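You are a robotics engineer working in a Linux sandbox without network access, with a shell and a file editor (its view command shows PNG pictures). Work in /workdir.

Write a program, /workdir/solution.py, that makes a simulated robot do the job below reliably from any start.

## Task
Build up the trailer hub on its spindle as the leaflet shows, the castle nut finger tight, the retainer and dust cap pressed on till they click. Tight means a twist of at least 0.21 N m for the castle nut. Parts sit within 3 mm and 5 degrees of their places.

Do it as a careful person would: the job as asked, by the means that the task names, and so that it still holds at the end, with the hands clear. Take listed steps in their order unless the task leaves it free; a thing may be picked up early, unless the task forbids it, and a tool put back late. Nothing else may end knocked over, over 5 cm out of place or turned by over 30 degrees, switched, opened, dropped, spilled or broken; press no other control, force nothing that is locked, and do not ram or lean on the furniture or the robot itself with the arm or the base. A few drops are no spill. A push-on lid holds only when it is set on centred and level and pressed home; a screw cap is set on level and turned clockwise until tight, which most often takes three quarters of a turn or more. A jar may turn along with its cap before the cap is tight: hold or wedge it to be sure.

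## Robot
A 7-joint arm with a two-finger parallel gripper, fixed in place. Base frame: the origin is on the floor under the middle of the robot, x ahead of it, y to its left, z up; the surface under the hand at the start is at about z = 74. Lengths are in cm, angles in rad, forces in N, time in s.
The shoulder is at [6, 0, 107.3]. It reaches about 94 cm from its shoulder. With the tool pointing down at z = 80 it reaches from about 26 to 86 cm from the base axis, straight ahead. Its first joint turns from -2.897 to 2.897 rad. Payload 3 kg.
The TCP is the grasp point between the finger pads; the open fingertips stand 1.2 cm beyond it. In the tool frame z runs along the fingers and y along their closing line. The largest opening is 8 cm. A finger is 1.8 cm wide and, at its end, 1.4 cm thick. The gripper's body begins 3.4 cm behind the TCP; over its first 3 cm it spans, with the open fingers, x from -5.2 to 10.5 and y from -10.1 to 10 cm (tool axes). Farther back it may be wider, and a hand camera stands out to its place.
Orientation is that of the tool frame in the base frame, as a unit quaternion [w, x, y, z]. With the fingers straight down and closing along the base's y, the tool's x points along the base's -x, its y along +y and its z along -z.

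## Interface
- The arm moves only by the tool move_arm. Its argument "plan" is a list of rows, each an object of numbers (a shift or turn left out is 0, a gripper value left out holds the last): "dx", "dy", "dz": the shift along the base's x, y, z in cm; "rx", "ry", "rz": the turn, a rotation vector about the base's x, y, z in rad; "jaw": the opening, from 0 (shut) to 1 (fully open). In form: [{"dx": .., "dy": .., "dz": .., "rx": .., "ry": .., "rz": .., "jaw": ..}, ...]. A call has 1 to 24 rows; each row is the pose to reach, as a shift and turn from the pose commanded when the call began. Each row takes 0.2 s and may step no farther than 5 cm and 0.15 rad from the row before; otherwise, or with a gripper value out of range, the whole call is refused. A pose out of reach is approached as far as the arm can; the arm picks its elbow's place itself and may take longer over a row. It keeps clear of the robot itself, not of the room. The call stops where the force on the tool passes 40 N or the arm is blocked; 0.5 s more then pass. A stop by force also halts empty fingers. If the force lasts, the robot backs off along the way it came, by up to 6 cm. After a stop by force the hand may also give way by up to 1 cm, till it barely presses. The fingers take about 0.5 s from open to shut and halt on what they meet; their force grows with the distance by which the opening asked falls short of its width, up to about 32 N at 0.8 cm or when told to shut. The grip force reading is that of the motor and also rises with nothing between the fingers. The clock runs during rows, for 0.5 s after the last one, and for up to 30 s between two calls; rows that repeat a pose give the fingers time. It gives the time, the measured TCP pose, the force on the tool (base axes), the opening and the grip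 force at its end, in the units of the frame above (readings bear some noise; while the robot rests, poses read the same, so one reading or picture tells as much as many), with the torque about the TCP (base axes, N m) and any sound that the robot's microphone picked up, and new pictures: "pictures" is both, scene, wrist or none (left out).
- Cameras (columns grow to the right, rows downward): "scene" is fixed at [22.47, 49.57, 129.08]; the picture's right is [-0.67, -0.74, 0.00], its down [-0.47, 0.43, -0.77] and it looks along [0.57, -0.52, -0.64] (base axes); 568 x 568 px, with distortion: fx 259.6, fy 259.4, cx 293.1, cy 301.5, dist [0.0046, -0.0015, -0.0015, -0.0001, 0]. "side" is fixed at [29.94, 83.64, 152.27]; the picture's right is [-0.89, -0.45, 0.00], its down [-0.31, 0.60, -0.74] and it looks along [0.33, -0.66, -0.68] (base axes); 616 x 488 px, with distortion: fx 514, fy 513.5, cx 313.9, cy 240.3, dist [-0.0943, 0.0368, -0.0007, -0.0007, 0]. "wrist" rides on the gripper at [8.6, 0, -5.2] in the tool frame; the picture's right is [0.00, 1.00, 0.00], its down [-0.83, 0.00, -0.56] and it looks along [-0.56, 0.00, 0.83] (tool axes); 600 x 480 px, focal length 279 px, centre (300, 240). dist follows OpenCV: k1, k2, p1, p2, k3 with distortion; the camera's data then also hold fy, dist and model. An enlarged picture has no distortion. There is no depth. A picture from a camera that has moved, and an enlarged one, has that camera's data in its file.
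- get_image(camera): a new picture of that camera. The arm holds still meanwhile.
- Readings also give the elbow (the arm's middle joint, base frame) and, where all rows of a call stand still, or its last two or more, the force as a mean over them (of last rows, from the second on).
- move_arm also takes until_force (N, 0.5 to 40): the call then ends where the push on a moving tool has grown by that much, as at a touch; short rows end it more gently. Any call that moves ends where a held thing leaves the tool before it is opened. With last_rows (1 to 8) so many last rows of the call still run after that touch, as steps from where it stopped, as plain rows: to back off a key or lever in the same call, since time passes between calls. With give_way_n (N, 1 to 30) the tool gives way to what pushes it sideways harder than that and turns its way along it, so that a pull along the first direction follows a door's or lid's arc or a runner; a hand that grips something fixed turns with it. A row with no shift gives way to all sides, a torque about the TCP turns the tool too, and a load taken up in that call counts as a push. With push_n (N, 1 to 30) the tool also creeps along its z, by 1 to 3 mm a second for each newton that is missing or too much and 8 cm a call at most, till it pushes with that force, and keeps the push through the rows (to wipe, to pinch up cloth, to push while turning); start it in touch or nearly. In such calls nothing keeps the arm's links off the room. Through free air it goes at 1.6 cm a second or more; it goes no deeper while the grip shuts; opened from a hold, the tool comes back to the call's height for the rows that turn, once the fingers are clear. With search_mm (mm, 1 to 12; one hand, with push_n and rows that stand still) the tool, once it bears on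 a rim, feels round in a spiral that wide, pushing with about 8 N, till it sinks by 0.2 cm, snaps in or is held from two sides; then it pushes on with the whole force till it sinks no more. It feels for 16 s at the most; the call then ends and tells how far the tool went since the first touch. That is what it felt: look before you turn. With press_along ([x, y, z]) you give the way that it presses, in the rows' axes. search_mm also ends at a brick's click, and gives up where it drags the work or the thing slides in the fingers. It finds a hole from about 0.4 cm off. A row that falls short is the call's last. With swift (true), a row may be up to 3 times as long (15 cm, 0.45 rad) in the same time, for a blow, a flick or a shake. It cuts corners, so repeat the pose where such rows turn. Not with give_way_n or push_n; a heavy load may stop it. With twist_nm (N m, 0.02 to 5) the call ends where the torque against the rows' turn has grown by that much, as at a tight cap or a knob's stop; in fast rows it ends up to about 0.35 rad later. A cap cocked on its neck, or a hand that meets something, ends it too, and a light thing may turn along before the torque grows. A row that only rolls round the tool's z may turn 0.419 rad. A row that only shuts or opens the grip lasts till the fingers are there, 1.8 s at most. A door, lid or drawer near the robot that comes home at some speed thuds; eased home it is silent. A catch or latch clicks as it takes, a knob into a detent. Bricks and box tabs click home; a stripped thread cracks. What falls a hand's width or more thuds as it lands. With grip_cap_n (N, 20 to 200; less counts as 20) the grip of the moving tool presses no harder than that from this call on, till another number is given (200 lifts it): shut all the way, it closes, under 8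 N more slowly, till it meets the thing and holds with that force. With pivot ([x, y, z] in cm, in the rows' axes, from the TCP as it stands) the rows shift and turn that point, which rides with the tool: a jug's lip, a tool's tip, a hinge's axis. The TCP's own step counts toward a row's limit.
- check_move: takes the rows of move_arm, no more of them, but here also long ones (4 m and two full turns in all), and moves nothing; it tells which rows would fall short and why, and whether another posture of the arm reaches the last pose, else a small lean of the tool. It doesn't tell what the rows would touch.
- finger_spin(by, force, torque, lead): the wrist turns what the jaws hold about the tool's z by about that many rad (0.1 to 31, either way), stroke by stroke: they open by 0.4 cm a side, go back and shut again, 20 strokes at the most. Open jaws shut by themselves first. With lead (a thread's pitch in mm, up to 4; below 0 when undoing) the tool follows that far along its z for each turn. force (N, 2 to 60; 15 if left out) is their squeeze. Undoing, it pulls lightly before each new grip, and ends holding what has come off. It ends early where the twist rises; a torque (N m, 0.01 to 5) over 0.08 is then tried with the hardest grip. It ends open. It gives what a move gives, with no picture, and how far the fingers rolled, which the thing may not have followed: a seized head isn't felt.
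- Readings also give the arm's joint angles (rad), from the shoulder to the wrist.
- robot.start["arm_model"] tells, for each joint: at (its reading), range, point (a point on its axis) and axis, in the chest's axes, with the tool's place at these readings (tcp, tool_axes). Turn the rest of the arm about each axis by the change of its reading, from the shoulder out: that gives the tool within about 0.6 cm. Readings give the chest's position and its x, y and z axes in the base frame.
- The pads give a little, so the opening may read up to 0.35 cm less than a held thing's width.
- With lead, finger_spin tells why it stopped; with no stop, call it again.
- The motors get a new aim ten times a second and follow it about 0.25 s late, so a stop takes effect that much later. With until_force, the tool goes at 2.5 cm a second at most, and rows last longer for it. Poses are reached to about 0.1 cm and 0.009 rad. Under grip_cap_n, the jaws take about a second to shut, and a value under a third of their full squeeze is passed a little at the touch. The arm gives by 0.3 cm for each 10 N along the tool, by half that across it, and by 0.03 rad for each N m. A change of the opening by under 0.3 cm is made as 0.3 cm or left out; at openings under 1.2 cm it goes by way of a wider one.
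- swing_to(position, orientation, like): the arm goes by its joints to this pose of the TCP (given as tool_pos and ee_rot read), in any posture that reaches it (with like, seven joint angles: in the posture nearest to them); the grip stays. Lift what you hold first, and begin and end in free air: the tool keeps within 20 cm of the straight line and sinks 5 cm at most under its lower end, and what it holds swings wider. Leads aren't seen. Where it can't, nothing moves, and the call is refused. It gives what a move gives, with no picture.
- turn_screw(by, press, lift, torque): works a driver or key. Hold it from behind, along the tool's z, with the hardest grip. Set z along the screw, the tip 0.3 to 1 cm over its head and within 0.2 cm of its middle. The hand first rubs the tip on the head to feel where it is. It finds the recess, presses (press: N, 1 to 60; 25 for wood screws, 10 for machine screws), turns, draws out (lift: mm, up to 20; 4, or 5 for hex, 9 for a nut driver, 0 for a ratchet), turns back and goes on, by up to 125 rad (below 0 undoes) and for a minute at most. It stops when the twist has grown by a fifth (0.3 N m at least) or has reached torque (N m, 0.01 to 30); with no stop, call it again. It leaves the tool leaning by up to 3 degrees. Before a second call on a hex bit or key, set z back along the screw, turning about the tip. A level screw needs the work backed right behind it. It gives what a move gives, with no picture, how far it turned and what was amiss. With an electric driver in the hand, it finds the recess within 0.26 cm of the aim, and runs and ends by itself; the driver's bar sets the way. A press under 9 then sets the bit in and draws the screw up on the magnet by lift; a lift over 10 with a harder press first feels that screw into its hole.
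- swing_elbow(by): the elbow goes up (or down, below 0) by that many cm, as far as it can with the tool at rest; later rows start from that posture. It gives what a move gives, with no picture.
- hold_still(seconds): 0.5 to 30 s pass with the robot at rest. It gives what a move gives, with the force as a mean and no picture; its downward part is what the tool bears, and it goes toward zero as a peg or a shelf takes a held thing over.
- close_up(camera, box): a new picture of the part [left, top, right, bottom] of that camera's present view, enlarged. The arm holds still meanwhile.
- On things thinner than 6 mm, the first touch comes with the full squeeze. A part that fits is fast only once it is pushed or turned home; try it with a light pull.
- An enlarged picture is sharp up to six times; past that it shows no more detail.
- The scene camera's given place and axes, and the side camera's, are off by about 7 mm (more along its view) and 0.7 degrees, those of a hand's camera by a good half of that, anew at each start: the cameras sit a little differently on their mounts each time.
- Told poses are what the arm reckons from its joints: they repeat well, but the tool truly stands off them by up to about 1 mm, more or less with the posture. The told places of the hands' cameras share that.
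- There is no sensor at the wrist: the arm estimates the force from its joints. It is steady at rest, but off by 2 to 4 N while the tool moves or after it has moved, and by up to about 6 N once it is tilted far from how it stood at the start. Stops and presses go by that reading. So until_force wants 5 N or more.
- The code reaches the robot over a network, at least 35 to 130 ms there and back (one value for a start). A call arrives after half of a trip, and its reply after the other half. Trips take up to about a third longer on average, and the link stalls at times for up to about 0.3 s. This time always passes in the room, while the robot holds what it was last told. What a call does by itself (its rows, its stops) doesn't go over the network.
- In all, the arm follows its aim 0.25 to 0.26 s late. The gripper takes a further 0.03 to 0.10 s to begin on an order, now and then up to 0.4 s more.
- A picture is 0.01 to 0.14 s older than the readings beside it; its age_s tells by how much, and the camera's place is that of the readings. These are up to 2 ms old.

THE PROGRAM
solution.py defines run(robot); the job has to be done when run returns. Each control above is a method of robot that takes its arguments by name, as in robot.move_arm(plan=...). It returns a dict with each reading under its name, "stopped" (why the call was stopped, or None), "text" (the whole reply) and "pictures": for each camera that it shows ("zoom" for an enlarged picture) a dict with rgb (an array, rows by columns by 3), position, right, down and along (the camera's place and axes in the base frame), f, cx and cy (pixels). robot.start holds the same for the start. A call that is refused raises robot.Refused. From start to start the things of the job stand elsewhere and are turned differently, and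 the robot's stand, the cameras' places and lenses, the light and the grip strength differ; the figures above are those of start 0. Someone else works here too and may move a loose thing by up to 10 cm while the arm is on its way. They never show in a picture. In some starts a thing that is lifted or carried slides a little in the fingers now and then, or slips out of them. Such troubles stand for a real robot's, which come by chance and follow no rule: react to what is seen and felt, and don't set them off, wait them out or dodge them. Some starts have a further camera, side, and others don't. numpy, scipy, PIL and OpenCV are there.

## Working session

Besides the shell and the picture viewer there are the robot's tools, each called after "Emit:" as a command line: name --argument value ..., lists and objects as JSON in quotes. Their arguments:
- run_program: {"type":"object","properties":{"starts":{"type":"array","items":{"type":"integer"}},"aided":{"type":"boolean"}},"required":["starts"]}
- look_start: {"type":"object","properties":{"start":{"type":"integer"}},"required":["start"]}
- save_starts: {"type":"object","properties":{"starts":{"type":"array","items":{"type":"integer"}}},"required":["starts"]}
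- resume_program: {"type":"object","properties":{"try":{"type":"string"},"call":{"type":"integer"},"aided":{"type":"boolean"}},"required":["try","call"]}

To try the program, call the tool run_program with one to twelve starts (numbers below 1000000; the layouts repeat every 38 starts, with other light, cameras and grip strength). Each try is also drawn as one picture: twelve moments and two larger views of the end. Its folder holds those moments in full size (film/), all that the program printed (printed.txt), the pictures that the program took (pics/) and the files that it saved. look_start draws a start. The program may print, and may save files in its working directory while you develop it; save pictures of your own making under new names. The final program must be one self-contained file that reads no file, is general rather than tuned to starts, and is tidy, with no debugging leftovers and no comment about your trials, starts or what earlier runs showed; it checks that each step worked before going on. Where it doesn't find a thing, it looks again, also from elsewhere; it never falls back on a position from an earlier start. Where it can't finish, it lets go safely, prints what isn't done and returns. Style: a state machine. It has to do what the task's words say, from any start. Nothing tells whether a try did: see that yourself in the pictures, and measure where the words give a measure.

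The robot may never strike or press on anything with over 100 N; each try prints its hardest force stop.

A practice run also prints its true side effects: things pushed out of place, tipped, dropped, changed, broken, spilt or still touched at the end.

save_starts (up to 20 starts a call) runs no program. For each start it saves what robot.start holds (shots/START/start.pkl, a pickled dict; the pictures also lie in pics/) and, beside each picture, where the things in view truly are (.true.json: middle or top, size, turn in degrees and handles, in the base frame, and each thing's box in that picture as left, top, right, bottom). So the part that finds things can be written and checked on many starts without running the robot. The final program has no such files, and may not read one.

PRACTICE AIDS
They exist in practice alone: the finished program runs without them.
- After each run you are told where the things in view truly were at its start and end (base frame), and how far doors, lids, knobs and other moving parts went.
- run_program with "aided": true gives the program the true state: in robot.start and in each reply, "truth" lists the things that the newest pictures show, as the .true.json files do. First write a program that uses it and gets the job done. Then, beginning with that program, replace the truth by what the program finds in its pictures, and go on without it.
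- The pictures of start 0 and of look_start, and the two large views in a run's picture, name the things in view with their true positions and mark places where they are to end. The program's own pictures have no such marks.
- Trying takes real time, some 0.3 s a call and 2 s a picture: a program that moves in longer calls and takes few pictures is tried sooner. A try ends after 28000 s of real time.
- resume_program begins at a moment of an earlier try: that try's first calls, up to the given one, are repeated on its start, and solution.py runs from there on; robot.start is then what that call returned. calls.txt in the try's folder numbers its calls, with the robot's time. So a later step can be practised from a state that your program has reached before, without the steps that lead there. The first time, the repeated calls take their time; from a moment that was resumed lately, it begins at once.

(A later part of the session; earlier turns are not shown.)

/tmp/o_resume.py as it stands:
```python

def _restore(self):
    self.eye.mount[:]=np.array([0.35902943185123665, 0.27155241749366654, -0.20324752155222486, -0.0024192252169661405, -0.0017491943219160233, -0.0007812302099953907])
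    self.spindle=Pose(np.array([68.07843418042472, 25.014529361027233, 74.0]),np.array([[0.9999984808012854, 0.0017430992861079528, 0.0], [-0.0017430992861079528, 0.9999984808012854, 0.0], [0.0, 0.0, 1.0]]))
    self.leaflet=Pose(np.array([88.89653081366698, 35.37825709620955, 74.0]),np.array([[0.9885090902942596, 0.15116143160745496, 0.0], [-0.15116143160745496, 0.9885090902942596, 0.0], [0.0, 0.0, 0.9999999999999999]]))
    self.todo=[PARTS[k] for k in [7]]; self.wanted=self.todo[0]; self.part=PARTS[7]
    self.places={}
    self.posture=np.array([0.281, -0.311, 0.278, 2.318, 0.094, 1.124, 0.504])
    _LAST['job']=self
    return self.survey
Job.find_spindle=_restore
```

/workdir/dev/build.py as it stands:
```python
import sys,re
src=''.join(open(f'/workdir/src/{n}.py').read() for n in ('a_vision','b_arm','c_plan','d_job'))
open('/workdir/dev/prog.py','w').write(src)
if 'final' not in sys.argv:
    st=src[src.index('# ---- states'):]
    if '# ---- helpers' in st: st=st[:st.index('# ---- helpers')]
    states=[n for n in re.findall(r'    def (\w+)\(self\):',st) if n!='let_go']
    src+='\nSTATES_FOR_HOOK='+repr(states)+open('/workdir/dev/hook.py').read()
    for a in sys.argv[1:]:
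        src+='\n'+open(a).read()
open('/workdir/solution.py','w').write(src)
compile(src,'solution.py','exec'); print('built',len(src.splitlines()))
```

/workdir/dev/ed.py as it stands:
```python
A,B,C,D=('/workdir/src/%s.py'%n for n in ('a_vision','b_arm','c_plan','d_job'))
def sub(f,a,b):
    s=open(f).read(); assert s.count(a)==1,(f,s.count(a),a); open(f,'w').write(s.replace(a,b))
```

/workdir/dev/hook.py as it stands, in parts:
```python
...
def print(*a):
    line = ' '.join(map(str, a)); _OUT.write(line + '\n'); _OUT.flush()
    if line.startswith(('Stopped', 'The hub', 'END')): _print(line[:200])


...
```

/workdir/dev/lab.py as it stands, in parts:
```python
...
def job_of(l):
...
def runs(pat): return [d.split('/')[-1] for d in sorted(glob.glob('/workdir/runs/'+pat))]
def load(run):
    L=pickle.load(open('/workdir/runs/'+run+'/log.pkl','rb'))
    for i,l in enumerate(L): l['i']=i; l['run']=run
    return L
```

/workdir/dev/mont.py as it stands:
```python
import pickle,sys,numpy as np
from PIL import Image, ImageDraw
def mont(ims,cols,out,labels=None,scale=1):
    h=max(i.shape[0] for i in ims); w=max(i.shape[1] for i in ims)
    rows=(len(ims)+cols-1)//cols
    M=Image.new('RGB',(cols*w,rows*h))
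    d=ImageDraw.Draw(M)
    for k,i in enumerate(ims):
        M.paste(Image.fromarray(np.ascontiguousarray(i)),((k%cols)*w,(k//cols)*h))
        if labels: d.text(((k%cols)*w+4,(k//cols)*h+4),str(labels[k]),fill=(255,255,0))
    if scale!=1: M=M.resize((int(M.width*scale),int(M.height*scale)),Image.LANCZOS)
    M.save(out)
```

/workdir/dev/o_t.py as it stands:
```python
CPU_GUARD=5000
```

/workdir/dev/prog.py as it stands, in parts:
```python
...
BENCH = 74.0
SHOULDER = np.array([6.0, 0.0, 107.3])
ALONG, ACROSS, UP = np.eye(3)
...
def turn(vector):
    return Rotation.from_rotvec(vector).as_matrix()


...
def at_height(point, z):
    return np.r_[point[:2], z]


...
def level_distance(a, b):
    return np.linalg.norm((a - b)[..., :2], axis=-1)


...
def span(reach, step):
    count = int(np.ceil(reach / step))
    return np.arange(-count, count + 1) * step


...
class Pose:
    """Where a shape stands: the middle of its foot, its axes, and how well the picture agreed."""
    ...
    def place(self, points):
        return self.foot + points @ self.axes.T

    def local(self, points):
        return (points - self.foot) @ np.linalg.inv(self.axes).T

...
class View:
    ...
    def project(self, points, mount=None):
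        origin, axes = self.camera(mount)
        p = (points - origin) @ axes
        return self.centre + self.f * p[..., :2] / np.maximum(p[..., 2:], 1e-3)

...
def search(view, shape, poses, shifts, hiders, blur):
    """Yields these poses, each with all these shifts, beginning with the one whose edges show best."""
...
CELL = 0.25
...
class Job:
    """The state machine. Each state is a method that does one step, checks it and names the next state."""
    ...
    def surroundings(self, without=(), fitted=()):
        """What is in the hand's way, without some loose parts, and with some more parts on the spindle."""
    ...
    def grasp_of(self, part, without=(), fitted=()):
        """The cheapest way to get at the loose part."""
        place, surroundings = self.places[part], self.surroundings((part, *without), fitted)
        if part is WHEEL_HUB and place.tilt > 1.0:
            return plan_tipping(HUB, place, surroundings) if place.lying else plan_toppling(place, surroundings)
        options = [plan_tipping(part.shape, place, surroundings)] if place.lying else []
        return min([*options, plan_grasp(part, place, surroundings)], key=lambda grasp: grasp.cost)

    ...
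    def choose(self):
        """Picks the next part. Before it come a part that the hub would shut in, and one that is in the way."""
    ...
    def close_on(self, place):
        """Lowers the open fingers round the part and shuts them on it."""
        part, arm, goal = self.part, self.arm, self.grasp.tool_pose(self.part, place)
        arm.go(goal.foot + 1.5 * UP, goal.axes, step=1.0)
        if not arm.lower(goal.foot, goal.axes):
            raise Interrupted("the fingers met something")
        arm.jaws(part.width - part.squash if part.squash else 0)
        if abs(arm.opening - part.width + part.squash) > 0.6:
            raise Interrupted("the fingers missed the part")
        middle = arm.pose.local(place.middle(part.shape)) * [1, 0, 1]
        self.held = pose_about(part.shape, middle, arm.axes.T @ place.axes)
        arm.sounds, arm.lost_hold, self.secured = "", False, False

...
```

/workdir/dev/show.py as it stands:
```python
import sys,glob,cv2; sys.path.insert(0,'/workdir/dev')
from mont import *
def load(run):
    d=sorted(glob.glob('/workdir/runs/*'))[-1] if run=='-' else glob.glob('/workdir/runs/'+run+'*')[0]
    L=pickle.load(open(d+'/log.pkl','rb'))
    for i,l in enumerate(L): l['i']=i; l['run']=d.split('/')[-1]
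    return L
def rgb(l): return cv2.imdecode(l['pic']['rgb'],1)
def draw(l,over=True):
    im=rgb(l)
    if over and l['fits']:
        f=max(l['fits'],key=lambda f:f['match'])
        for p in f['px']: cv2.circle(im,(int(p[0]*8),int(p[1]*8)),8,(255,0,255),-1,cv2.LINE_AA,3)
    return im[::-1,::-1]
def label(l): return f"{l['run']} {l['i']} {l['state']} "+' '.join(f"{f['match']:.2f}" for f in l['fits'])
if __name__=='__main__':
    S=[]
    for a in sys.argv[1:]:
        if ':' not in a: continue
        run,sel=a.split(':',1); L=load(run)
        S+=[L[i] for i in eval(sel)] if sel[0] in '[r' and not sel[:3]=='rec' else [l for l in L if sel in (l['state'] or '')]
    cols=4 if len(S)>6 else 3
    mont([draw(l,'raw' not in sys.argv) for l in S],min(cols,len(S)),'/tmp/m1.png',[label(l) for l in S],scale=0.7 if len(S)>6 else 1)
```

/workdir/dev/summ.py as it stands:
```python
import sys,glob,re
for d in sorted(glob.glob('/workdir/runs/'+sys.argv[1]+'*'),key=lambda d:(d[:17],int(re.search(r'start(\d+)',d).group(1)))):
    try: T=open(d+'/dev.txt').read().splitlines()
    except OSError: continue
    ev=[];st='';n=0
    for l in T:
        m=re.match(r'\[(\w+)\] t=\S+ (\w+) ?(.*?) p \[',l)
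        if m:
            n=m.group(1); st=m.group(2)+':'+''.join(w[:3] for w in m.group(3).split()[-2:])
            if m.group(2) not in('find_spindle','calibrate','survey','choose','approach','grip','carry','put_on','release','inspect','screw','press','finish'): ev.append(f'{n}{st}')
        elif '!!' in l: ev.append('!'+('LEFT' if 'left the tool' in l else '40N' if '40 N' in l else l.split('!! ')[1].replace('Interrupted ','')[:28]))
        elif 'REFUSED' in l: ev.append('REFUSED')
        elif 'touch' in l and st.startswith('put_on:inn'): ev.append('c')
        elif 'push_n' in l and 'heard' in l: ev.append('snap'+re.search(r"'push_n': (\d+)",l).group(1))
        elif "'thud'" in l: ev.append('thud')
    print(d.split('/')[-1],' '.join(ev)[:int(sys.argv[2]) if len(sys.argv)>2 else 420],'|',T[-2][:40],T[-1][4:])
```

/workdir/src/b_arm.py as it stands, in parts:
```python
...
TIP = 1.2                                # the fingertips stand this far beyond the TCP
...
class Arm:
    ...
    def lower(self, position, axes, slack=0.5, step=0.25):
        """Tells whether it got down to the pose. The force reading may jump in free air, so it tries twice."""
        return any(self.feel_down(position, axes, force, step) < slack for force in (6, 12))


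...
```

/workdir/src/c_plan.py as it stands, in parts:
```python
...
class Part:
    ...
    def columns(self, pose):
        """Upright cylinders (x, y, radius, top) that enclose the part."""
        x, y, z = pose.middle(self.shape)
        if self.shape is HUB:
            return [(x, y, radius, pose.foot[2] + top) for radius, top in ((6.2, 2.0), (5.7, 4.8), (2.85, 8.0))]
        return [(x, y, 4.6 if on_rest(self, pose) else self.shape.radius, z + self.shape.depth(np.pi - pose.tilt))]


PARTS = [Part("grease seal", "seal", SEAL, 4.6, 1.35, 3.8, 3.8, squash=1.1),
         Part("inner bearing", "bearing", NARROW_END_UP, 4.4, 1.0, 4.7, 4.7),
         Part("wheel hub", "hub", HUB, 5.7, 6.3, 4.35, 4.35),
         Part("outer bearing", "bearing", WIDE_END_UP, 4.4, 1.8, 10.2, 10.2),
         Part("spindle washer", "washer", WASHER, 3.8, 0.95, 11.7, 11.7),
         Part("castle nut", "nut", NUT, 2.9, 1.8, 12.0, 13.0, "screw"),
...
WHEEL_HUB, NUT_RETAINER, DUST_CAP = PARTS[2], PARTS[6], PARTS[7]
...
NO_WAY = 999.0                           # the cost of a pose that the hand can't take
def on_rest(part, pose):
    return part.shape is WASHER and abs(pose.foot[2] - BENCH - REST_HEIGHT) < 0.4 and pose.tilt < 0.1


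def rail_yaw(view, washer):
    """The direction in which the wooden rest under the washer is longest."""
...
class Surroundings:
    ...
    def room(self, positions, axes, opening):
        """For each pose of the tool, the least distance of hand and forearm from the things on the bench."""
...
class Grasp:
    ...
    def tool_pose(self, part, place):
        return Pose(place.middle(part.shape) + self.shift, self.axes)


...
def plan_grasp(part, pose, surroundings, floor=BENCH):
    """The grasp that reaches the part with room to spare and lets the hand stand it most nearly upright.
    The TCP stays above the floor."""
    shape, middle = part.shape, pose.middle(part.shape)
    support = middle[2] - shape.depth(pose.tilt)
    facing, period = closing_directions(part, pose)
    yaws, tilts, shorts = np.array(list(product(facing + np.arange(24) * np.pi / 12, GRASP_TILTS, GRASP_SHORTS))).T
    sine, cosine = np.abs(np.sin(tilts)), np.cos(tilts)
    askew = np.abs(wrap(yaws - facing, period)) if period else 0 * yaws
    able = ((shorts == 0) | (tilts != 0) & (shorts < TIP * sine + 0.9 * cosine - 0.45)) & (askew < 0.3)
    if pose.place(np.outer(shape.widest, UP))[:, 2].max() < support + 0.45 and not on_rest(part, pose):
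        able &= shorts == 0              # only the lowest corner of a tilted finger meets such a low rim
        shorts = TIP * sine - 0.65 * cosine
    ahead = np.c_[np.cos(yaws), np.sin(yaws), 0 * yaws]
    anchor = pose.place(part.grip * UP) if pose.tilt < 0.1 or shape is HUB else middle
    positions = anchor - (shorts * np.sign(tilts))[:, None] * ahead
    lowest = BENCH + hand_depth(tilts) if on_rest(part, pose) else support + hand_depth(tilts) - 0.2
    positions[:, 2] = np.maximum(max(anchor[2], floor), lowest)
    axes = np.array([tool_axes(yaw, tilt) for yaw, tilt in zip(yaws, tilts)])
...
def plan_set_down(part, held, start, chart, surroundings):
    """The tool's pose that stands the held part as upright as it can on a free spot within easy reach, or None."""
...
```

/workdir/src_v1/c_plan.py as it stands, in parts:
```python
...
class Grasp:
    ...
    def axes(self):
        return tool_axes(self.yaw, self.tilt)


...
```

```bash
cd /workdir && python dev/summ.py 099 600; grep -n -i -B3 -A2 '40 N' runs/098_start60/dev.txt runs/098_start65/dev.txt | cut -c1-260; grep -n 'force' runs/098_start60/dev.txt | grep -v "touch\|push_n\|finger_spin" | cut -c1-250; sed -n 1,75p runs/098_start59/dev.txt | cut -c1-150
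```

```text
099_start134 26set_down:duscap thud !LEFT 28recover:duscap 41tip_up:duscap snap10 | The hub is built up. t 808.8 calls 81 pictures 34 cpu 207
runs/098_start60/dev.txt-39-    grasp roll -0.00 tilt -0.00 shift [0.   0.   0.25] cost 0.0 direct True
runs/098_start60/dev.txt-40-[58] t=88.4 grip inner bearing p [52.59 28.36 82.05] op 6.42
runs/098_start60/dev.txt-41-    fit[26] NARROW_END_UP [52.66 28.35 73.91] tilt 0.0 m 0.95 
runs/098_start60/dev.txt:42:      62 move_arm {'until_force': 6} p [52.65, 28.31, 75.35] F [-1.5, 1.9, 2.0] op 6.42 {'row 7: the force on the tool passed its limit at 40 N (the readings 
runs/098_start60/dev.txt-43-[64] t=97.8 carry inner bearing p [52.62 28.32 77.35] op 4.27 held [-0.03  0.    1.44] [ 0.  0. -1.]
runs/098_start60/dev.txt-44-    fit[27] NARROW_END_UP [68.12 20.1  90.67] tilt 0.1 m 0.89 
--
runs/098_start65/dev.txt-49-    grasp roll -0.00 tilt -0.00 shift [0.   0.   0.25] cost 0.0 direct True
runs/098_start65/dev.txt-50-[72] t=108.8 grip inner bearing p [45.96  7.52 82.11] op 6.37
runs/098_start65/dev.txt-51-    fit[30] NARROW_END_UP [46.03  7.5  73.94] tilt 0.0 m 0.96 
runs/098_start65/dev.txt:52:      76 move_arm {'until_force': 6} p [46.09, 7.52, 75.26] F [1.3, 1.0, -1.2] op 6.37 {'row 7: the force on the tool passed its limit at 40 N (the readings 
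runs/098_start65/dev.txt-53-[78] t=117.8 carry inner bearing p [46.06  7.51 77.21] op 4.3 held [0.08 0.   1.31] [-0. -0. -1.]
runs/098_start65/dev.txt-54-    fit[31] NARROW_END_UP [62.99  9.99 90.83] tilt 0.2 m 0.95 
42:      62 move_arm {'until_force': 6} p [52.65, 28.31, 75.35] F [-1.5, 1.9, 2.0] op 6.42 {'row 7: the force on the tool passed its limit at 40 N (the readings 
[1] t=None find_spindle grease seal p [ 41.98   0.95 115.96] op 8.0
    fit[2] SPINDLE_AND_PLATE [62.36 19.99 74.02] tilt 0.2 m 0.79 
[3] t=None calibrate grease seal p [ 41.98   0.95 115.96] op 8.0
    fit[3] SPINDLE [62.54 20.11 73.7 ] tilt 0.1 m 0.93 
    fit[4] SPINDLE [63.05 20.47 73.92] tilt 0.1 m 0.86 
    fit[5] SPINDLE [62.97 19.96 74.02] tilt 0.1 m 0.80 
    fit[6] SPINDLE [62.99 20.   74.02] tilt 0.1 m 0.83 
    fit[7] SPINDLE [62.98 19.98 73.98] tilt 0.2 m 0.91 
    fit[8] SPINDLE [62.99 19.99 74.  ] tilt 0.0 m 0.86 
    mount [-0.3   0.4  -0.1  -0.15  0.1   0.08] spindle [62.99 19.99 74.  ] -0.001
[16] t=30.9 find_leaflet grease seal p [62.98 19.99 88.09] op 8.0
[19] t=34.8 survey grease seal p [ 39.01  20.03 110.01] op 8.0
    fit[11] SEAL [42.27 30.9  74.08] tilt 0.0 m 0.84 
    fit[12] RETAINER [51.78 10.72 74.09] tilt 0.0 m 0.78 
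    fit[13] WASHER [61.02 -6.03 75.63] tilt 0.0 m 0.88 
    fit[14] HUB [72.48 42.19 73.99] tilt 0.0 m 0.53 
    fit[15] HUB [73.08 33.12 73.98] tilt 0.0 m 0.10 
    fit[16] HUB [82.58 27.06 74.  ] tilt 0.0 m 0.13 
    fit[17] NUT [53.9  22.49 73.98] tilt 0.0 m 0.84 
    fit[18] CAP [75.   30.14 74.05] tilt 0.0 m 0.99 
    fit[19] NARROW_END_UP [65.53  2.04 74.02] tilt 0.0 m 0.38 
    fit[19] WIDE_END_UP [65.51  2.05 74.03] tilt 0.0 m 0.84 
    fit[20] NARROW_END_UP [54.18 30.61 74.07] tilt 0.0 m 0.81 
    fit[21] HUB [72.48 42.19 73.99] tilt 0.0 m 0.53 
    fallen[21] HUB [72.14 41.43 80.62] tilt 121.5 m 0.16 
    fallen[21] HUB [70.19 37.41 76.3 ] tilt 34.2 m 0.28 
    fit[22] HUB [73.06 33.13 74.  ] tilt 0.0 m 0.06 
    fallen[22] HUB [74.83 30.96 75.02] tilt 20.4 m 0.13 
    fit[23] HUB [82.67 27.05 74.  ] tilt 0.0 m 0.12 
    fallen[23] HUB [81.52 27.52 74.43] tilt 9.2 m 0.17 
    fit[25] HUB [72.52 42.21 74.  ] tilt 0.0 m 0.91 
    leaflet [21.2  5.2  0. ] -0.15 0.81
[37] t=121.5 choose grease seal p [ 53.52  36.51 110.  ] op 8.0
[37] t=121.5 approach grease seal p [ 53.52  36.51 110.  ] op 8.0
    fit[26] SEAL [42.28 30.93 73.97] tilt 0.0 m 0.90 
    grasp roll 0.00 tilt -0.00 shift [0.  0.  0.9] cost 0.0 direct True
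[41] t=129.4 grip grease seal p [42.28 30.86 82.37] op 6.61
    fit[27] SEAL [42.27 30.93 73.93] tilt 0.0 m 0.96 
[47] t=137.4 carry grease seal p [42.23 31.01 77.23] op 3.54 held [-0.01  0.    1.32] [ 0. -0. -1.]
    fit[28] SEAL [63.06 20.   90.74] tilt 1.0 m 0.95 
[50] t=141.1 put_on grease seal p [63.02 19.99 92.09] op 3.54 held [-0.04 -0.    1.35] [-0.   -0.02 -1.  ]
[53] t=149.2 release grease seal p [62.95 20.02 84.1 ] op 4.44 held [-0.04 -0.    1.35] [-0.   -0.02 -1.  ]
[55] t=150.9 inspect grease seal p [62.96 20.02 84.09] op 6.93
    fit[29] SEAL [62.94 19.97 77.87] tilt 0.4 m 0.79 
[58] t=153.4 survey grease seal p [62.99 19.97 94.15] op 6.93
[60] t=156.0 choose grease seal p [ 38.98  20.02 110.01] op 6.93
[60] t=156.0 approach inner bearing p [ 38.98  20.02 110.01] op 6.93
    fit[31] NARROW_END_UP [54.27 30.66 73.95] tilt 0.0 m 0.86 
    grasp roll 1.05 tilt -0.00 shift [0.   0.   0.25] cost 0.3 direct True
[64] t=162.1 grip inner bearing p [54.21 30.64 82.08] op 6.44
    fit[32] NARROW_END_UP [54.29 30.63 73.93] tilt 0.0 m 0.95 
      68 move_arm {'until_force': 6} p [54.32, 30.66, 75.25] F [0.1, 0.4, 0.5] op 6.44 {"row 7: touch; the commanded pose now lies on the row's line, 
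[70] t=171.2 carry inner bearing p [54.29 30.62 77.23] op 4.26 held [0.03 0.   1.32] [-0. -0. -1.]
    fit[33] NARROW_END_UP [62.93 19.99 90.77] tilt 0.3 m 0.94 
[73] t=175.7 put_on inner bearing p [62.94 20.04 92.09] op 4.26 held [ 0.02 -0.04  1.32] [-0. -0. -1.]
[76] t=183.5 release inner bearing p [62.99 20.   84.11] op 4.26 held [ 0.02 -0.04  1.32] [-0. -0. -1.]
[78] t=185.4 inspect inner bearing p [62.99 20.   84.12] op 6.67
    fit[34] NARROW_END_UP [62.94 19.97 78.79] tilt 0.5 m 0.97 
[81] t=187.7 survey inner bearing p [63.   20.05 94.08] op 6.67
[83] t=190.4 choose inner bearing p [ 38.97  20.01 110.02] op 6.67
[83] t=190.4 approach castle nut p [ 38.97  20.01 110.02] op 6.67
    fit[36] NUT [53.93 22.52 73.93] tilt 0.0 m 0.92 
    grasp roll -0.84 tilt -0.00 shift [0.   0.   0.91] cost 2.5 direct False
[87] t=197.6 grip castle nut p [53.88 22.45 82.78] op 4.87
    fit[37] NUT [53.93 22.53 73.92] tilt 0.0 m 0.97 
[93] t=206.9 set_down castle nut p [53.93 22.52 77.68] op 2.78 held [0.02 0.   1.8 ] [ 0.  0. -1.]
      97 move_arm {'until_force': 6} p [41.55, 24.89, 75.69] F [0.0, -0.5, -0.2] op 2.78 {"row 15: touch; the commanded pose now lies on the row's lin
[100] t=218.9 survey castle nut p [41.52 24.89 78.74] op 5.19
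    fit[39] NUT [41.61 24.92 74.01] tilt 0.0 m 0.83 
[104] t=222.4 choose castle nut p [ 38.94  19.97 110.  ] op 5.19
[104] t=222.4 approach wheel hub p [ 38.94  19.97 110.  ] op 5.19
    fit[40] HUB [72.36 40.61 74.01] tilt 0.0 m 0.06 
    fallen[40] HUB [67.15 41.58 81.82] tilt 180.0 m 0.66 
    fallen[40] HUB [65.88 41.73 82.07] tilt 148.0 m 0.29 
    fit[41] HUB [71.73 40.37 74.  ] tilt 0.0 m 0.07 
```

```bash
cd /workdir && sed -n 72,125p runs/098_start59/dev.txt | cut -c1-150; python dev/show.py "098_start59:[21,39,40,41,42,43]"
```

```text
    fit[40] HUB [72.36 40.61 74.01] tilt 0.0 m 0.06 
    fallen[40] HUB [67.15 41.58 81.82] tilt 180.0 m 0.66 
    fallen[40] HUB [65.88 41.73 82.07] tilt 148.0 m 0.29 
    fit[41] HUB [71.73 40.37 74.  ] tilt 0.0 m 0.07 
    fallen[41] HUB [67.65 41.98 74.27] tilt 10.0 m 0.33 
    fallen[41] HUB [68.18 38.42 76.07] tilt 32.0 m 0.33 
    grasp roll -0.65 tilt -0.00 shift [-5.9  0.   5. ] cost 12.0 direct False
[112] t=264.2 survey wheel hub p [61.25 41.59 89.8 ] op 7.68
    fit[43] HUB [67.11 41.49 74.01] tilt 0.0 m 0.81 
[116] t=297.8 choose wheel hub p [ 38.92  19.97 109.97] op 7.68
[116] t=297.8 approach wheel hub p [ 38.92  19.97 109.97] op 7.68
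    fit[44] HUB [67.14 41.56 73.96] tilt 0.0 m 0.80 
    grasp roll 1.03 tilt -0.00 shift [0.  0.  2.3] cost 0.3 direct True
[120] t=307.3 grip wheel hub p [67.11 41.47 87.28] op 7.68
    fit[45] HUB [67.12 41.55 73.96] tilt 0.0 m 0.94 
[126] t=317.6 carry wheel hub p [67.07 41.58 82.2 ] op 5.71 held [-0.01  0.01  6.25] [ 0. -0. -1.]
    fit[46] HUB [63.03 20.02 90.07] tilt 0.4 m 0.95 
[129] t=322.2 put_on wheel hub p [63.02 19.99 96.35] op 5.71 held [0.01 0.02 6.28] [ 0. -0. -1.]
      133 move_arm {'until_force': 6} p [63.01, 20.04, 84.55] F [-0.2, -0.6, -5.5] op 5.71 {"row 2: touch; the commanded pose now lies on the row's li
[133] t=334.9 release wheel hub p [63.01 20.04 84.55] op 5.71 held [0.01 0.02 6.28] [ 0. -0. -1.]
[135] t=336.9 inspect wheel hub p [63.04 20.05 84.57] op 8.0
    fit[47] HUB [63.01 19.99 78.31] tilt 0.2 m 0.87 
[138] t=339.2 survey wheel hub p [62.97 19.95 94.12] op 8.0
[140] t=343.0 choose wheel hub p [ 38.95  20.01 109.94] op 8.0
[140] t=343.0 approach outer bearing p [ 38.95  20.01 109.94] op 8.0
    fit[49] WIDE_END_UP [65.62  2.   73.96] tilt 0.0 m 0.94 
    grasp roll 1.05 tilt -0.00 shift [0.   0.   1.05] cost 0.3 direct True
[144] t=349.2 grip outer bearing p [65.49  2.01 82.84] op 6.41
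    fit[50] WIDE_END_UP [65.66  2.01 73.91] tilt 0.0 m 0.91 
[150] t=358.1 carry outer bearing p [65.65  2.02 77.73] op 4.26 held [0.03 0.   1.85] [-0. -0. -1.]
    fit[51] WIDE_END_UP [63.05 20.01 90.28] tilt 0.6 m 0.92 
[153] t=361.8 put_on outer bearing p [63.   20.02 92.14] op 4.26 held [-0.05 -0.03  1.86] [-0.  0. -1.]
[155] t=366.7 release outer bearing p [62.97 20.02 87.68] op 4.26 held [-0.05 -0.03  1.86] [-0.  0. -1.]
[157] t=368.6 inspect outer bearing p [62.97 20.02 87.68] op 6.76
    fit[52] WIDE_END_UP [62.95 19.98 84.18] tilt 0.1 m 0.97 
[160] t=370.7 survey outer bearing p [62.92 19.99 94.09] op 6.76
[163] t=374.6 choose outer bearing p [ 38.93  19.97 110.  ] op 6.76
[163] t=374.6 approach spindle washer p [ 38.93  19.97 110.  ] op 6.76
    fit[54] WASHER [61.13 -6.1  75.53] tilt 0.0 m 0.87 
    grasp roll 0.05 tilt -0.00 shift [0.  0.  0.8] cost 0.0 direct True
[167] t=381.7 grip spindle washer p [61.04 -6.   83.58] op 5.86
    fit[55] WASHER [61.13 -6.1  75.53] tilt 0.0 m 0.93 
[173] t=391.1 carry spindle washer p [61.15 -6.15 78.43] op 3.68 held [ 0.02 -0.    0.93] [-0.  0. -1.]
    fit[56] WASHER [62.96 19.94 91.16] tilt 0.2 m 0.95 
[176] t=394.8 put_on spindle washer p [62.99 20.   92.06] op 3.68 held [ 0.05 -0.05  0.9 ] [-0. -0. -1.]
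[178] t=399.2 release spindle washer p [63.03 20.03 87.67] op 3.68 held [ 0.05 -0.05  0.9 ] [-0. -0. -1.]
[180] t=401.1 inspect spindle washer p [63.02 20.03 87.67] op 6.09
    fit[57] WASHER [62.98 20.   85.71] tilt 0.1 m 0.95 
[183] t=403.2 survey spindle washer p [63.02 19.97 94.12] op 6.09
[185] t=405.9 choose spindle washer p [ 38.91  19.96 110.  ] op 6.09
[185] t=405.9 approach castle nut p [ 38.91  19.96 110.  ] op 6.09
    fit[59] NUT [41.63 24.95 73.93] tilt 0.0 m 0.95 
    grasp roll 0.02 tilt -0.00 shift [0.   0.   0.91] cost 0.0 direct True
[189] t=411.1 grip castle nut p [41.62 24.89 82.82] op 4.87
```

View /tmp/m1.png

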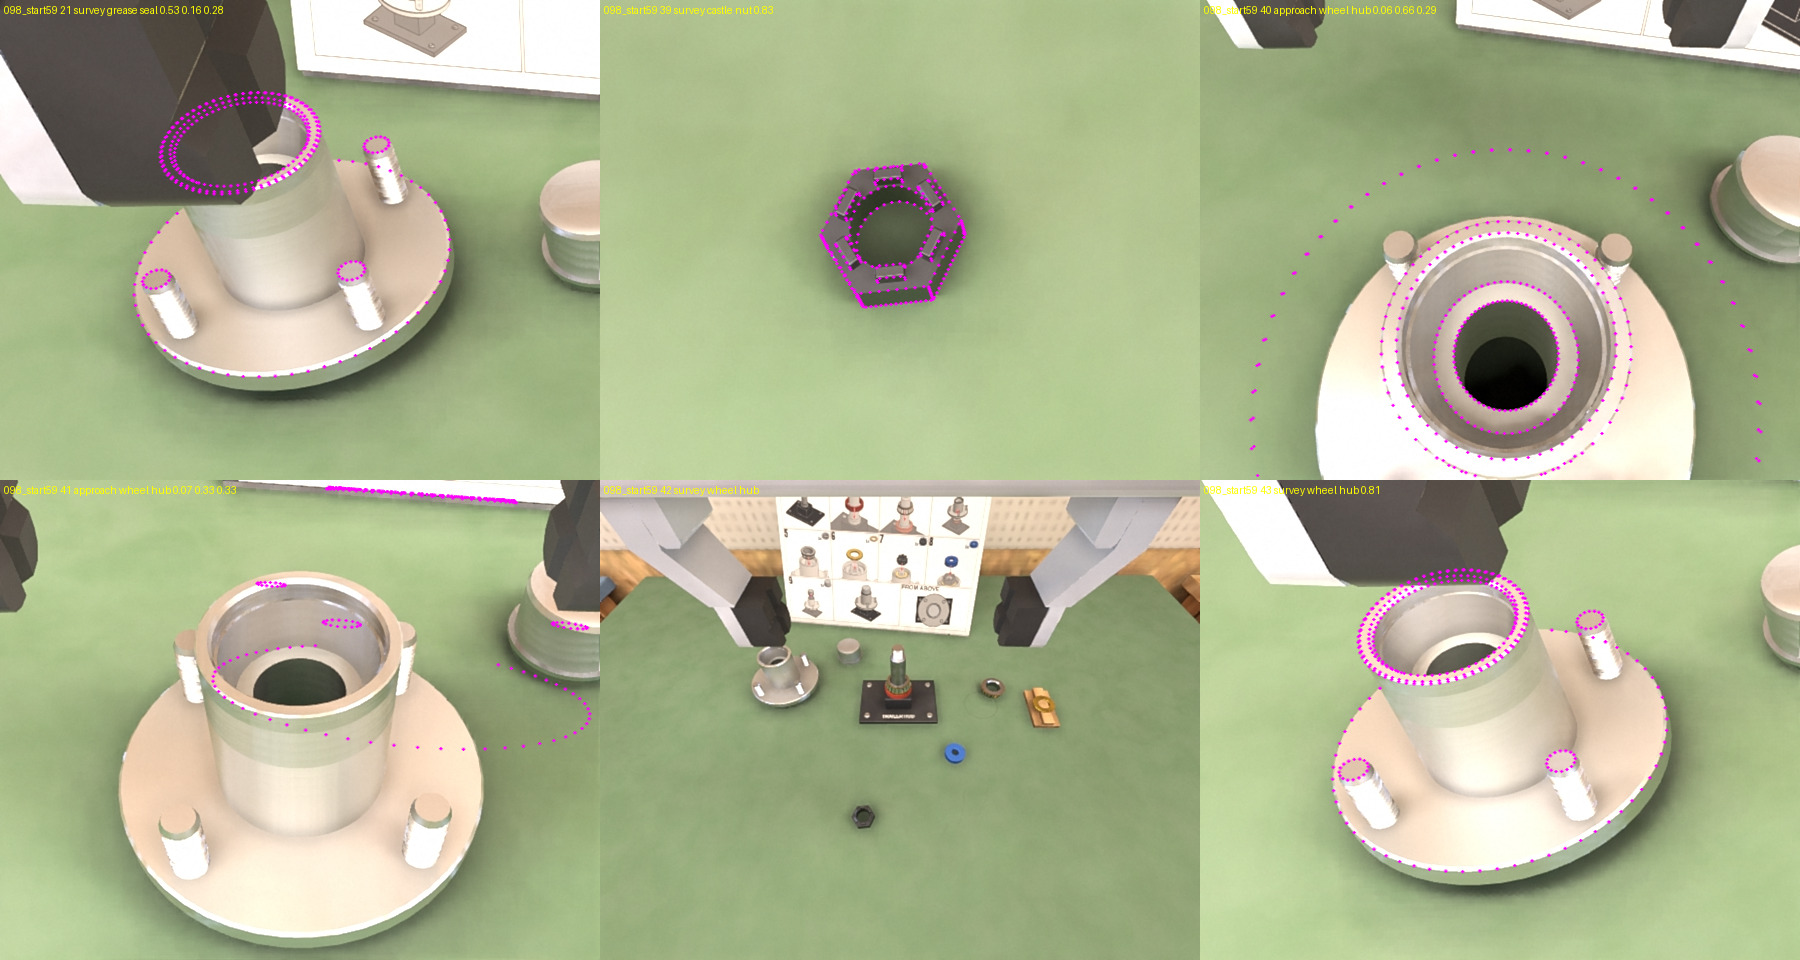

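```bash
cd /workdir && python - <<'E'
import glob,re,collections
C=collections.Counter();N=0
for f in sorted(glob.glob('/workdir/runs/08[6-9]*/dev.txt')+glob.glob('/workdir/runs/09[2589]*/dev.txt')):
    st='';N+=1
    for l in open(f):
        m=re.match(r'\[\w+\] t=\S+ (\w+ .*?) p \[',l)
        if m: st=m.group(1)
        elif ('passed its limit' in l or 'blocked' in l) and '!!' not in l: C[(st,re.search(r"\d+ (\w+ \{.*?\})",l).group(1),'blocked' in l)]+=1
print(N)
for k,v in C.most_common(): print(v,k)
E
```

```text
81
3 ('grip inner bearing', "move_arm {'until_force': 6}", False)
2 ('grip inner bearing', 'move_arm {}', False)
2 ('grip dust cap', "move_arm {'until_force': 6}", True)
2 ('grip dust cap', "move_arm {'until_force': 12}", True)
1 ('grip grease seal', 'move_arm {}', False)
1 ('set_down castle nut', "move_arm {'push_n': 18, 'press_along': [0, 0, -1]}", False)
```

```bash
cd /workdir && python - <<'E'
import sys; sys.path.insert(0,'dev')
from ed import *
sub(D,'''        if not arm.lower(goal.foot, goal.axes):
''','''        if not arm.lower(goal.foot, goal.axes, step=0.1):
''')
E
cat dev/t_plan.py; python - <<'E'
import json,glob,numpy as np,pickle,re,sys
sys.path.insert(0,'/workdir/dev')
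from lab import *
H=pickle.load(open('/tmp/homes.pkl','rb'))
SP={}
for r,l in H.items(): SP[int(re.search(r'start(\d+)',r).group(1))%38]=Pose(*l['spindle'])
for run in runs('098*'):
    L=load(run); l=[l for l in L if l.get('leaflet') is not None][0]; SP[int(re.search(r'start(\d+)',run).group(1))%38]=Pose(*l['spindle'])
P={}
for s in range(28):
    T={}
    for f in glob.glob(f'/workdir/shots/{s}/pics/*.true.json'):
        for t in json.load(open(f))['things']: T[(t['name']+('O' if t['name']=='taper bearing' and t['tilt']>90 else ''))]=t
    for k,t in T.items(): P.setdefault(k,[]).append(SP[s].local(np.array(t['centre']))[:2].round(0).astype(int).tolist())
for k,v in P.items(): print(k,np.min(v,0),np.max(v,0),sorted(v)[-3:],sorted(v)[:2])
print([(s,SP[s].foot[:2].round(0).tolist(),round(SP[s].yaw,2)) for s in sorted(SP)])
E
```

```text
from lab import *
import types as _t
m=_t.ModuleType('a_vision'); m.Pose=Pose; sys.modules['a_vision']=m
LAY=pickle.load(open('/workdir/dev/layouts.pkl','rb'))
names=['seal','inner','hub','outer','washer','nut','retainer','cap']
EDGE={0:23.5,1:22,2:22,3:23,4:18,5:22.5,6:20,7:20,8:19,9:22.5,10:17.5,11:23,12:20.5,13:21.5,14:23,15:20,16:24,17:21,18:21.5,19:22}
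class Chart:
    def __init__(c):
        side=span(55.0,CELL); c.grid=np.stack(np.broadcast_arrays(55+side[:,None],15+side,BENCH),-1); c.seen=np.abs(c.grid[...,1]-15)<45
    def share(c,*a): return np.ones(c.grid.shape[:2])
def play(s,S,edge,P):
    j=Job.__new__(Job); j.spindle=S; j.leaflet=Pose(S.place(edge*ALONG),S.axes); j.places=P; j.todo=list(PARTS); j.tries=dict.fromkeys(PARTS,0); j.failed=[]
    o=[]; worst=0
    while j.todo and len(o)<14:
        j.choose(); p=j.part; j.tries[p]+=1; g=j.grasp_of(p); n=names[PARTS.index(p)]
        if not g: o.append(n+' NONE'); worst=99; break
        h=g.tool_pose(p,P[p]); room=j.surroundings((p,)).room(h.foot[None],h.axes[None],p.opening)[0]; place=P.pop(p); worst=max(worst,-room)
        txt=f"{n}(t{np.arcsin(-g.axes[2,0]):.2f} r{room:.1f})"
        if p is j.todo[0] and g.direct:
            j.todo.remove(p)
            if room<1: o.append(txt)
            continue
        held=Pose(h.local(place.foot),h.axes.T@place.axes); sur=j.surroundings(fitted=[WHEEL_HUB])
        if j.wanted in P: sur.columns.append((*P[j.wanted].foot[:2],11.0,BENCH-5))
        d=plan_set_down(p,held,h,Chart(),sur); P[p]=Pose(at_height(d.place(held.foot),BENCH),turn(Pose(0,d.axes@held.axes).yaw*UP)); o.append(txt+'>'+('' if p is j.wanted else '*'))
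    return o,worst
if __name__=='__main__':
  for s,l in LAY.items():
    S=l['spindle']; S.foot[2]=74; t0=time.time()
    try: P={p:Pose(np.array(l['parts'][n][0]),turn((l['parts'][n][1]+(np.pi/2 if n=='washer' else 0))*UP)) for p,n in zip(PARTS,names)}
    except KeyError: continue
    print(s,' '.join(play(s,S,EDGE[s],P)[0]),round(time.time()-t0,1))
grease seal [-21 -14] [14 39] [[11, -3], [12, 9], [14, 12]] [[-21, 11], [-19, 8]]
taper bearing [-22  -4] [17 40] [[11, 29], [15, 1], [17, 5]] [[-22, 24], [-17, -3]]
wheel hub [-18  -5] [14 31] [[12, 23], [13, -5], [14, 31]] [[-18, 16], [-12, 12]]
taper bearingO [-21 -21] [ 7 -5] [[4, -15], [5, -21], [7, -13]] [[-21, -6], [-17, -10]]
spindle washer [-19 -33] [  6 -17] [[5, -30], [6, -24], [6, -21]] [[-19, -23], [-18, -22]]
castle nut [-21 -39] [18 22] [[12, -3], [17, -13], [18, -5]] [[-21, -21], [-18, -29]]
nut retainer [-24 -38] [17  2] [[17, -26], [17, -22], [17, -10]] [[-24, -15], [-24, -10]]
dust cap [-25 -35] [24 13] [[13, 0], [16, -7], [24, -20]] [[-25, -20], [-19, -9]]
washer rest [-18 -32] [  5 -17] [[-3, -17], [-2, -26], [5, -30]] [[-18, -22], [-14, -28]]
[(0, [68.0, 25.0], np.float64(0.0)), (1, [63.0, 20.0], np.float64(0.0)), (2, [68.0, 30.0], np.float64(0.0)), (3, [59.0, 45.0], np.float64(0.78)), (4, [68.0, 25.0], np.float64(-0.0)), (5, [63.0, 20.0], np.float64(-0.0)), (6, [63.0, -0.0], np.float64(-0.0)), (7, [68.0, 30.0], np.float64(0.0)), (8, [63.0, 10.0], np.float64(0.0)), (9, [63.0, 30.0], np.float64(0.0)), (10, [73.0, 30.0], np.float64(0.0)), (11, [63.0, 30.0], np.float64(0.0)), (12, [68.0, 30.0], np.float64(0.0)), (13, [63.0, 0.0], np.float64(0.0)), (14, [63.0, 20.0], np.float64(-0.0)), (15, [63.0, 20.0], np.float64(-0.0)), (16, [68.0, 20.0], np.float64(0.0)), (17, [63.0, 35.0], np.float64(0.0)), (18, [63.0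, -10.0], np.float64(0.0)), (19, [63.0, 0.0], np.float64(-0.0)), (20, [68.0, 25.0], np.float64(-0.0)), (21, [63.0, 20.0], np.float64(-0.0)), (22, [68.0, 20.0], np.float64(0.0)), (23, [63.0, 20.0], np.float64(0.0)), (24, [66.0, 38.0], np.float64(0.79)), (25, [52.0, 52.0], np.float64(0.78)), (26, [63.0, 25.0], np.float64(0.0)), (27, [63.0, 10.0], np.float64(0.0))]
```

```bash
cd /workdir && nproc && python dev/build.py dev/o_t.py && cat > dev/t_rand.py <<'E'
import os; os.environ['OMP_NUM_THREADS']='1'; os.environ['OPENBLAS_NUM_THREADS']='1'
import sys; sys.path.insert(0,'/workdir/dev')
from lab import *
from multiprocessing import Pool
names=['seal','inner','hub','outer','washer','nut','retainer','cap']
SPS=[(68,25,0),(63,20,0),(68,30,0),(58.7,44.6,.785),(63,0,0),(63,10,0),(63,30,0),(73,30,0),(68,20,0),(63,35,0),(63,-10,0),(65.8,37.5,.785),(51.6,51.6,.785),(63,25,0)]
REG=[(-24,22,-16,40),(-24,22,-8,42),(-20,18,-8,33),(-23,12,-24,-3),(-21,10,-35,-15),(-24,24,-40,24),(-26,24,-40,6),(-26,26,-38,15)]
class Chart:
    def __init__(c,S):
        side=span(55.0,CELL); m=S.place(-8*ALONG); c.grid=np.stack(np.broadcast_arrays(m[0]+side[:,None],m[1]+side,BENCH),-1); loc=S.local(c.grid); c.seen=(np.abs(loc[...,1])<42)&(loc[...,0]>-28)
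    def share(c,*a): return np.ones(c.grid.shape[:2])
def layout(seed):
    g=np.random.default_rng(seed); x,y,a=SPS[g.integers(len(SPS))]; S=Pose(np.array([x,y,74.]),turn(a*UP))
    Lf=Pose(S.place(np.array([g.uniform(16.5,23.5),g.uniform(-10,10),0])),turn((a+g.uniform(-.16,.16))*UP)); P={}; R={}
    for k in (2,4,0,1,3,5,6,7):
        p=PARTS[k]; r=5.0 if k==4 else p.shape.radius
        while True:
            loc=np.array([g.uniform(*REG[k][:2]),g.uniform(*REG[k][2:]),0]); f=S.place(loc); q=Lf.local(f)
            if np.hypot(max(abs(loc[0])-5,0),max(abs(loc[1])-7,0))<r+0.5: continue
            if np.hypot(max(-q[0],0),max(abs(q[1])-21.5,0))<r+2.0: continue
            if not 31<level_distance(f,SHOULDER)<88: continue
            if any(level_distance(f,P[o].foot)<r+R[o]+2 for o in P): continue
            break
        P[p]=Pose(f+UP*(1.6 if k==4 else 0),turn(g.uniform(0,6.28)*UP)); R[p]=r
    return S,Lf,P
def play(seed):
    S,Lf,P=layout(seed)
    j=Job.__new__(Job); j.spindle=S; j.leaflet=Lf; j.places=P; j.todo=list(PARTS); j.tries=dict.fromkeys(PARTS,0); j.failed=[]
    o=[]; worst=9
    while j.todo:
        if len(o)>20: o.append('LOOP'); worst=-98; break
        j.choose(); p=j.part; j.tries[p]+=1; g=j.grasp_of(p); n=names[PARTS.index(p)]
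        where=f"@{level_distance(P[p].foot,SHOULDER):.0f} leaf{Lf.local(P[p].foot)[:2].round(0)} sp{S.local(P[p].foot)[:2].round(0)}"
        if g.cost>=NO_WAY: o.append(n+' NONE '+where); worst=-99; break
        h=g.tool_pose(p,P[p]); room=j.surroundings((p,)).room(h.foot[None],h.axes[None],p.opening)[0]; place=P.pop(p); worst=min(worst,room)
        txt=f"{n}(t{np.arcsin(-g.axes[2,0]):.2f} r{room:.1f}{where if room<0 else ''})"
        if p is j.todo[0] and g.direct:
            j.todo.remove(p)
            if room<0.5: o.append(txt)
            continue
        held=Pose(h.local(place.foot),h.axes.T@place.axes); sur=j.surroundings(fitted=[WHEEL_HUB])
        if j.wanted in P: sur.columns.append((*P[j.wanted].foot[:2],11.0,BENCH-5))
        d=plan_set_down(p,held,h,Chart(S),sur)
        if not d: o.append('NOROOM'); worst=-97; break
        P[p]=Pose(at_height(d.place(held.foot),BENCH),turn(Pose(0,d.axes@held.axes).yaw*UP)); o.append(txt+'>'+('' if p is j.wanted else '*'))
    return seed,worst,o
if __name__=='__main__':
    with Pool(int(sys.argv[3]) if len(sys.argv)>3 else 4) as pool: Rr=pool.map(play,range(int(sys.argv[1]),int(sys.argv[2])),1)
    for s,w,o in sorted(Rr,key=lambda r:r[1]):
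        if w<-0.3: print(s,round(w,1),' '.join(o))
    print(len(Rr),np.histogram([r[1] for r in Rr],[-100,-3,-1,-0.3,0.3,0.7,10])[0])
E
time python dev/t_rand.py 0 200 $(nproc)
```

```text
2
built 1724
Still running in the background as job /tmp/bash_jobs.1000/912c8ad41f94 (pid 4392).
```

```bash
cat /tmp/bash_jobs.1000/912c8ad41f94/stdout /tmp/bash_jobs.1000/912c8ad41f94/stderr | cut -c1-330
```

```text
2
built 1724
59 -99 retainer(t0.22 r2.1)> washer NONE @88 leaf[-14. -19.] sp[  8. -26.]
132 -99 hub(t0.12 r4.2)> washer NONE @83 leaf[-16. -19.] sp[  8. -16.]
192 -99 seal(t-0.12 r2.1)> outer(t-0.00 r2.7)> hub(t0.42 r7.1)>* retainer(t0.22 r2.1)> washer NONE @83 leaf[-19. -25.] sp[ -1. -32.]
144 -0.6 nut(t-0.00 r3.6)> retainer(t0.58 r-0.6@85 leaf[  8. -28.] sp[ 21. -33.])>
33 -0.5 outer(t0.12 r4.5)> retainer(t-0.33 r-0.5@84 leaf[ -4. -11.] sp[15. -3.])>
150 -0.3 seal(t-0.66 r-0.3@87 leaf[-8. -5.] sp[15.  1.])> nut(t0.12 r0.8)> hub(t0.33 r2.3)>
200 [  3   0   3   3   5 186]

real	12m23.112s
user	23m38.136s
sys	0m43.465s
```

```bash
cd /workdir && grep -h -o '"name": "washer rest"[^}]*' shots/5/pics/*.true.json | head -1; python - <<'E'
import sys; sys.path.insert(0,'/workdir/dev')
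from lab import *
out=[]
for run in ('098_start59','098_start60','098_start61'):
    L=load(run); l=[l for l in L if (l['state'] or '').startswith('approach spindle washer')][0]
    j,v=job_of(l); f=l['fits'][0]; w=Pose(f['foot'],turn(rail_yaw(v,Pose(f['foot']))*UP))
    s=span(6,0.025); g=w.place(np.stack(np.broadcast_arrays(s[:,None],s,0*s),-1))
    im=cv2.remap(v.rgb,v.project(g).astype(np.float32),None,cv2.INTER_LINEAR)
    for k in range(0,481,40): im[::6,k]=(0,0,255)
    out.append(im)
mont(out,3,'/tmp/m1.png',['1 cm lines']*3)
E
```

```text
"name": "washer rest", "centre": [56.7, -8.6, 74.8], "size": [8.0, 4.4, 1.6], "yaw": -19.0, "tilt": 0, "foot_top_z": [74.0, 75.6], "box": [269, 281, 291, 294]
```

View /tmp/m1.png

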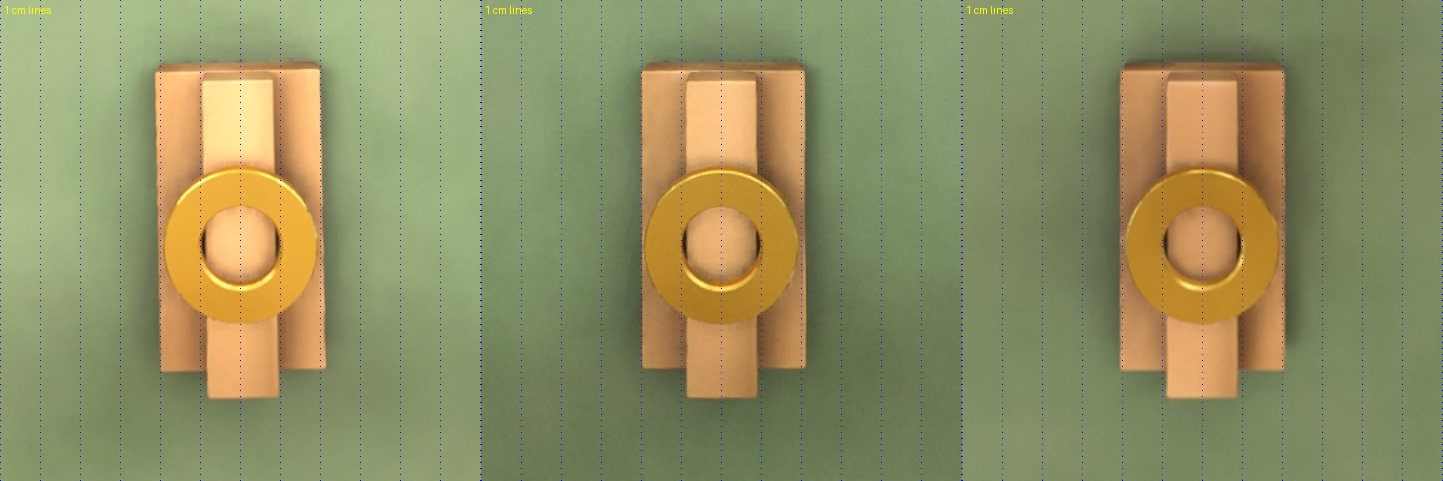

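```bash
cd /workdir && python - <<'E'
import sys; sys.path.insert(0,'dev')
from ed import *
sub(C,'''    able = ((shorts == 0) | (tilts != 0) & (shorts < TIP * sine + 0.9 * cosine - 0.45)) & (askew < 0.3)
''','''    able = (shorts == 0) | (tilts != 0) & (shorts < TIP * sine + 0.9 * cosine - 0.45)
    able &= askew < (0.55 if on_rest(part, pose) else 0.3)
''')
E
python dev/build.py dev/o_t.py && cd dev && python -c "
from t_rand import *
for s in (59,132,192): print(play(s))"
```

```text
built 1725
(59, np.float64(1.6213080780136666), ['retainer(t0.22 r2.1)>', 'washer(t0.58 r2.0)>'])
(132, np.float64(1.2934268588899505), ['hub(t0.12 r4.2)>', 'washer(t0.33 r1.3)>'])
(192, np.float64(1.9793276260924761), ['seal(t-0.12 r2.1)>', 'outer(t-0.00 r2.7)>', 'hub(t0.42 r7.1)>*', 'retainer(t0.22 r2.1)>', 'washer(t0.42 r3.4)>'])
```

```bash
cd /workdir && cat > /tmp/o_ask.py <<'E'
_cd=closing_directions; _pg=plan_grasp; _GT=GRASP_TILTS
def closing_directions(part,pose):
    y,p=_cd(part,pose)
    return (y+0.52,p) if on_rest(part,pose) else (y,p)
def plan_grasp(part,pose,*a):
    global GRASP_TILTS
    GRASP_TILTS=(0.5,) if on_rest(part,pose) else _GT
    return _pg(part,pose,*a)
_choose=Job.choose
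def _stop_after(self):
    return self.finish if PARTS[4] in self.fitted else _choose(self)
Job.choose=_stop_after
E
python dev/resume.py 098_start59 163 survey dev/o_t.py /tmp/o_ask.py
```

```text
built 1750
```

Emit:
resume_program --try "098_start59" --call 163

```text
start 59: the program ran to its end; ended at 448 s after 48 calls; force stops 0; side effects: none; picture: runs/100_start59/film.png
truly, at the start (base frame, cm): grease seal middle [42.3, 31.0, 74.4], turned 123.0 degrees; taper bearing middle [54.3, 30.7, 74.7], turned 31.0 degrees; wheel hub middle [72.6, 42.3, 78.0], turned -177.0 degrees; taper bearing middle [65.7, 2.0, 74.8], turned 72.0 degrees; spindle washer middle [61.2, -6.1, 75.7], turned 89.0 degrees; castle nut middle [54.0, 22.5, 74.9], turned -8.0 degrees; nut retainer middle [51.9, 10.7, 74.5], turned -117.0 degrees; dust cap middle [75.2, 30.2, 75.6], turned 51.0 degrees
truly, at the end (base frame, cm): grease seal middle [63.0, 20.0, 78.2], turned 102.0 degrees; taper bearing middle [63.0, 20.0, 79.5], turned -45.0 degrees; wheel hub middle [63.0, 20.0, 82.4], turned 109.0 degrees; taper bearing middle [63.0, 20.0, 85.0], turned 25.0 degrees; spindle washer middle [63.0, 20.0, 85.9], turned 82.0 degrees; castle nut middle [41.7, 25.0, 74.9], turned 66.0 degrees; nut retainer middle [51.9, 10.7, 74.5], turned -117.0 degrees; dust cap middle [75.2, 30.2, 75.6], turned 51.0 degrees
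The hub is built up.
END t 448.4 calls 48 pictures 11 cpu 6
```

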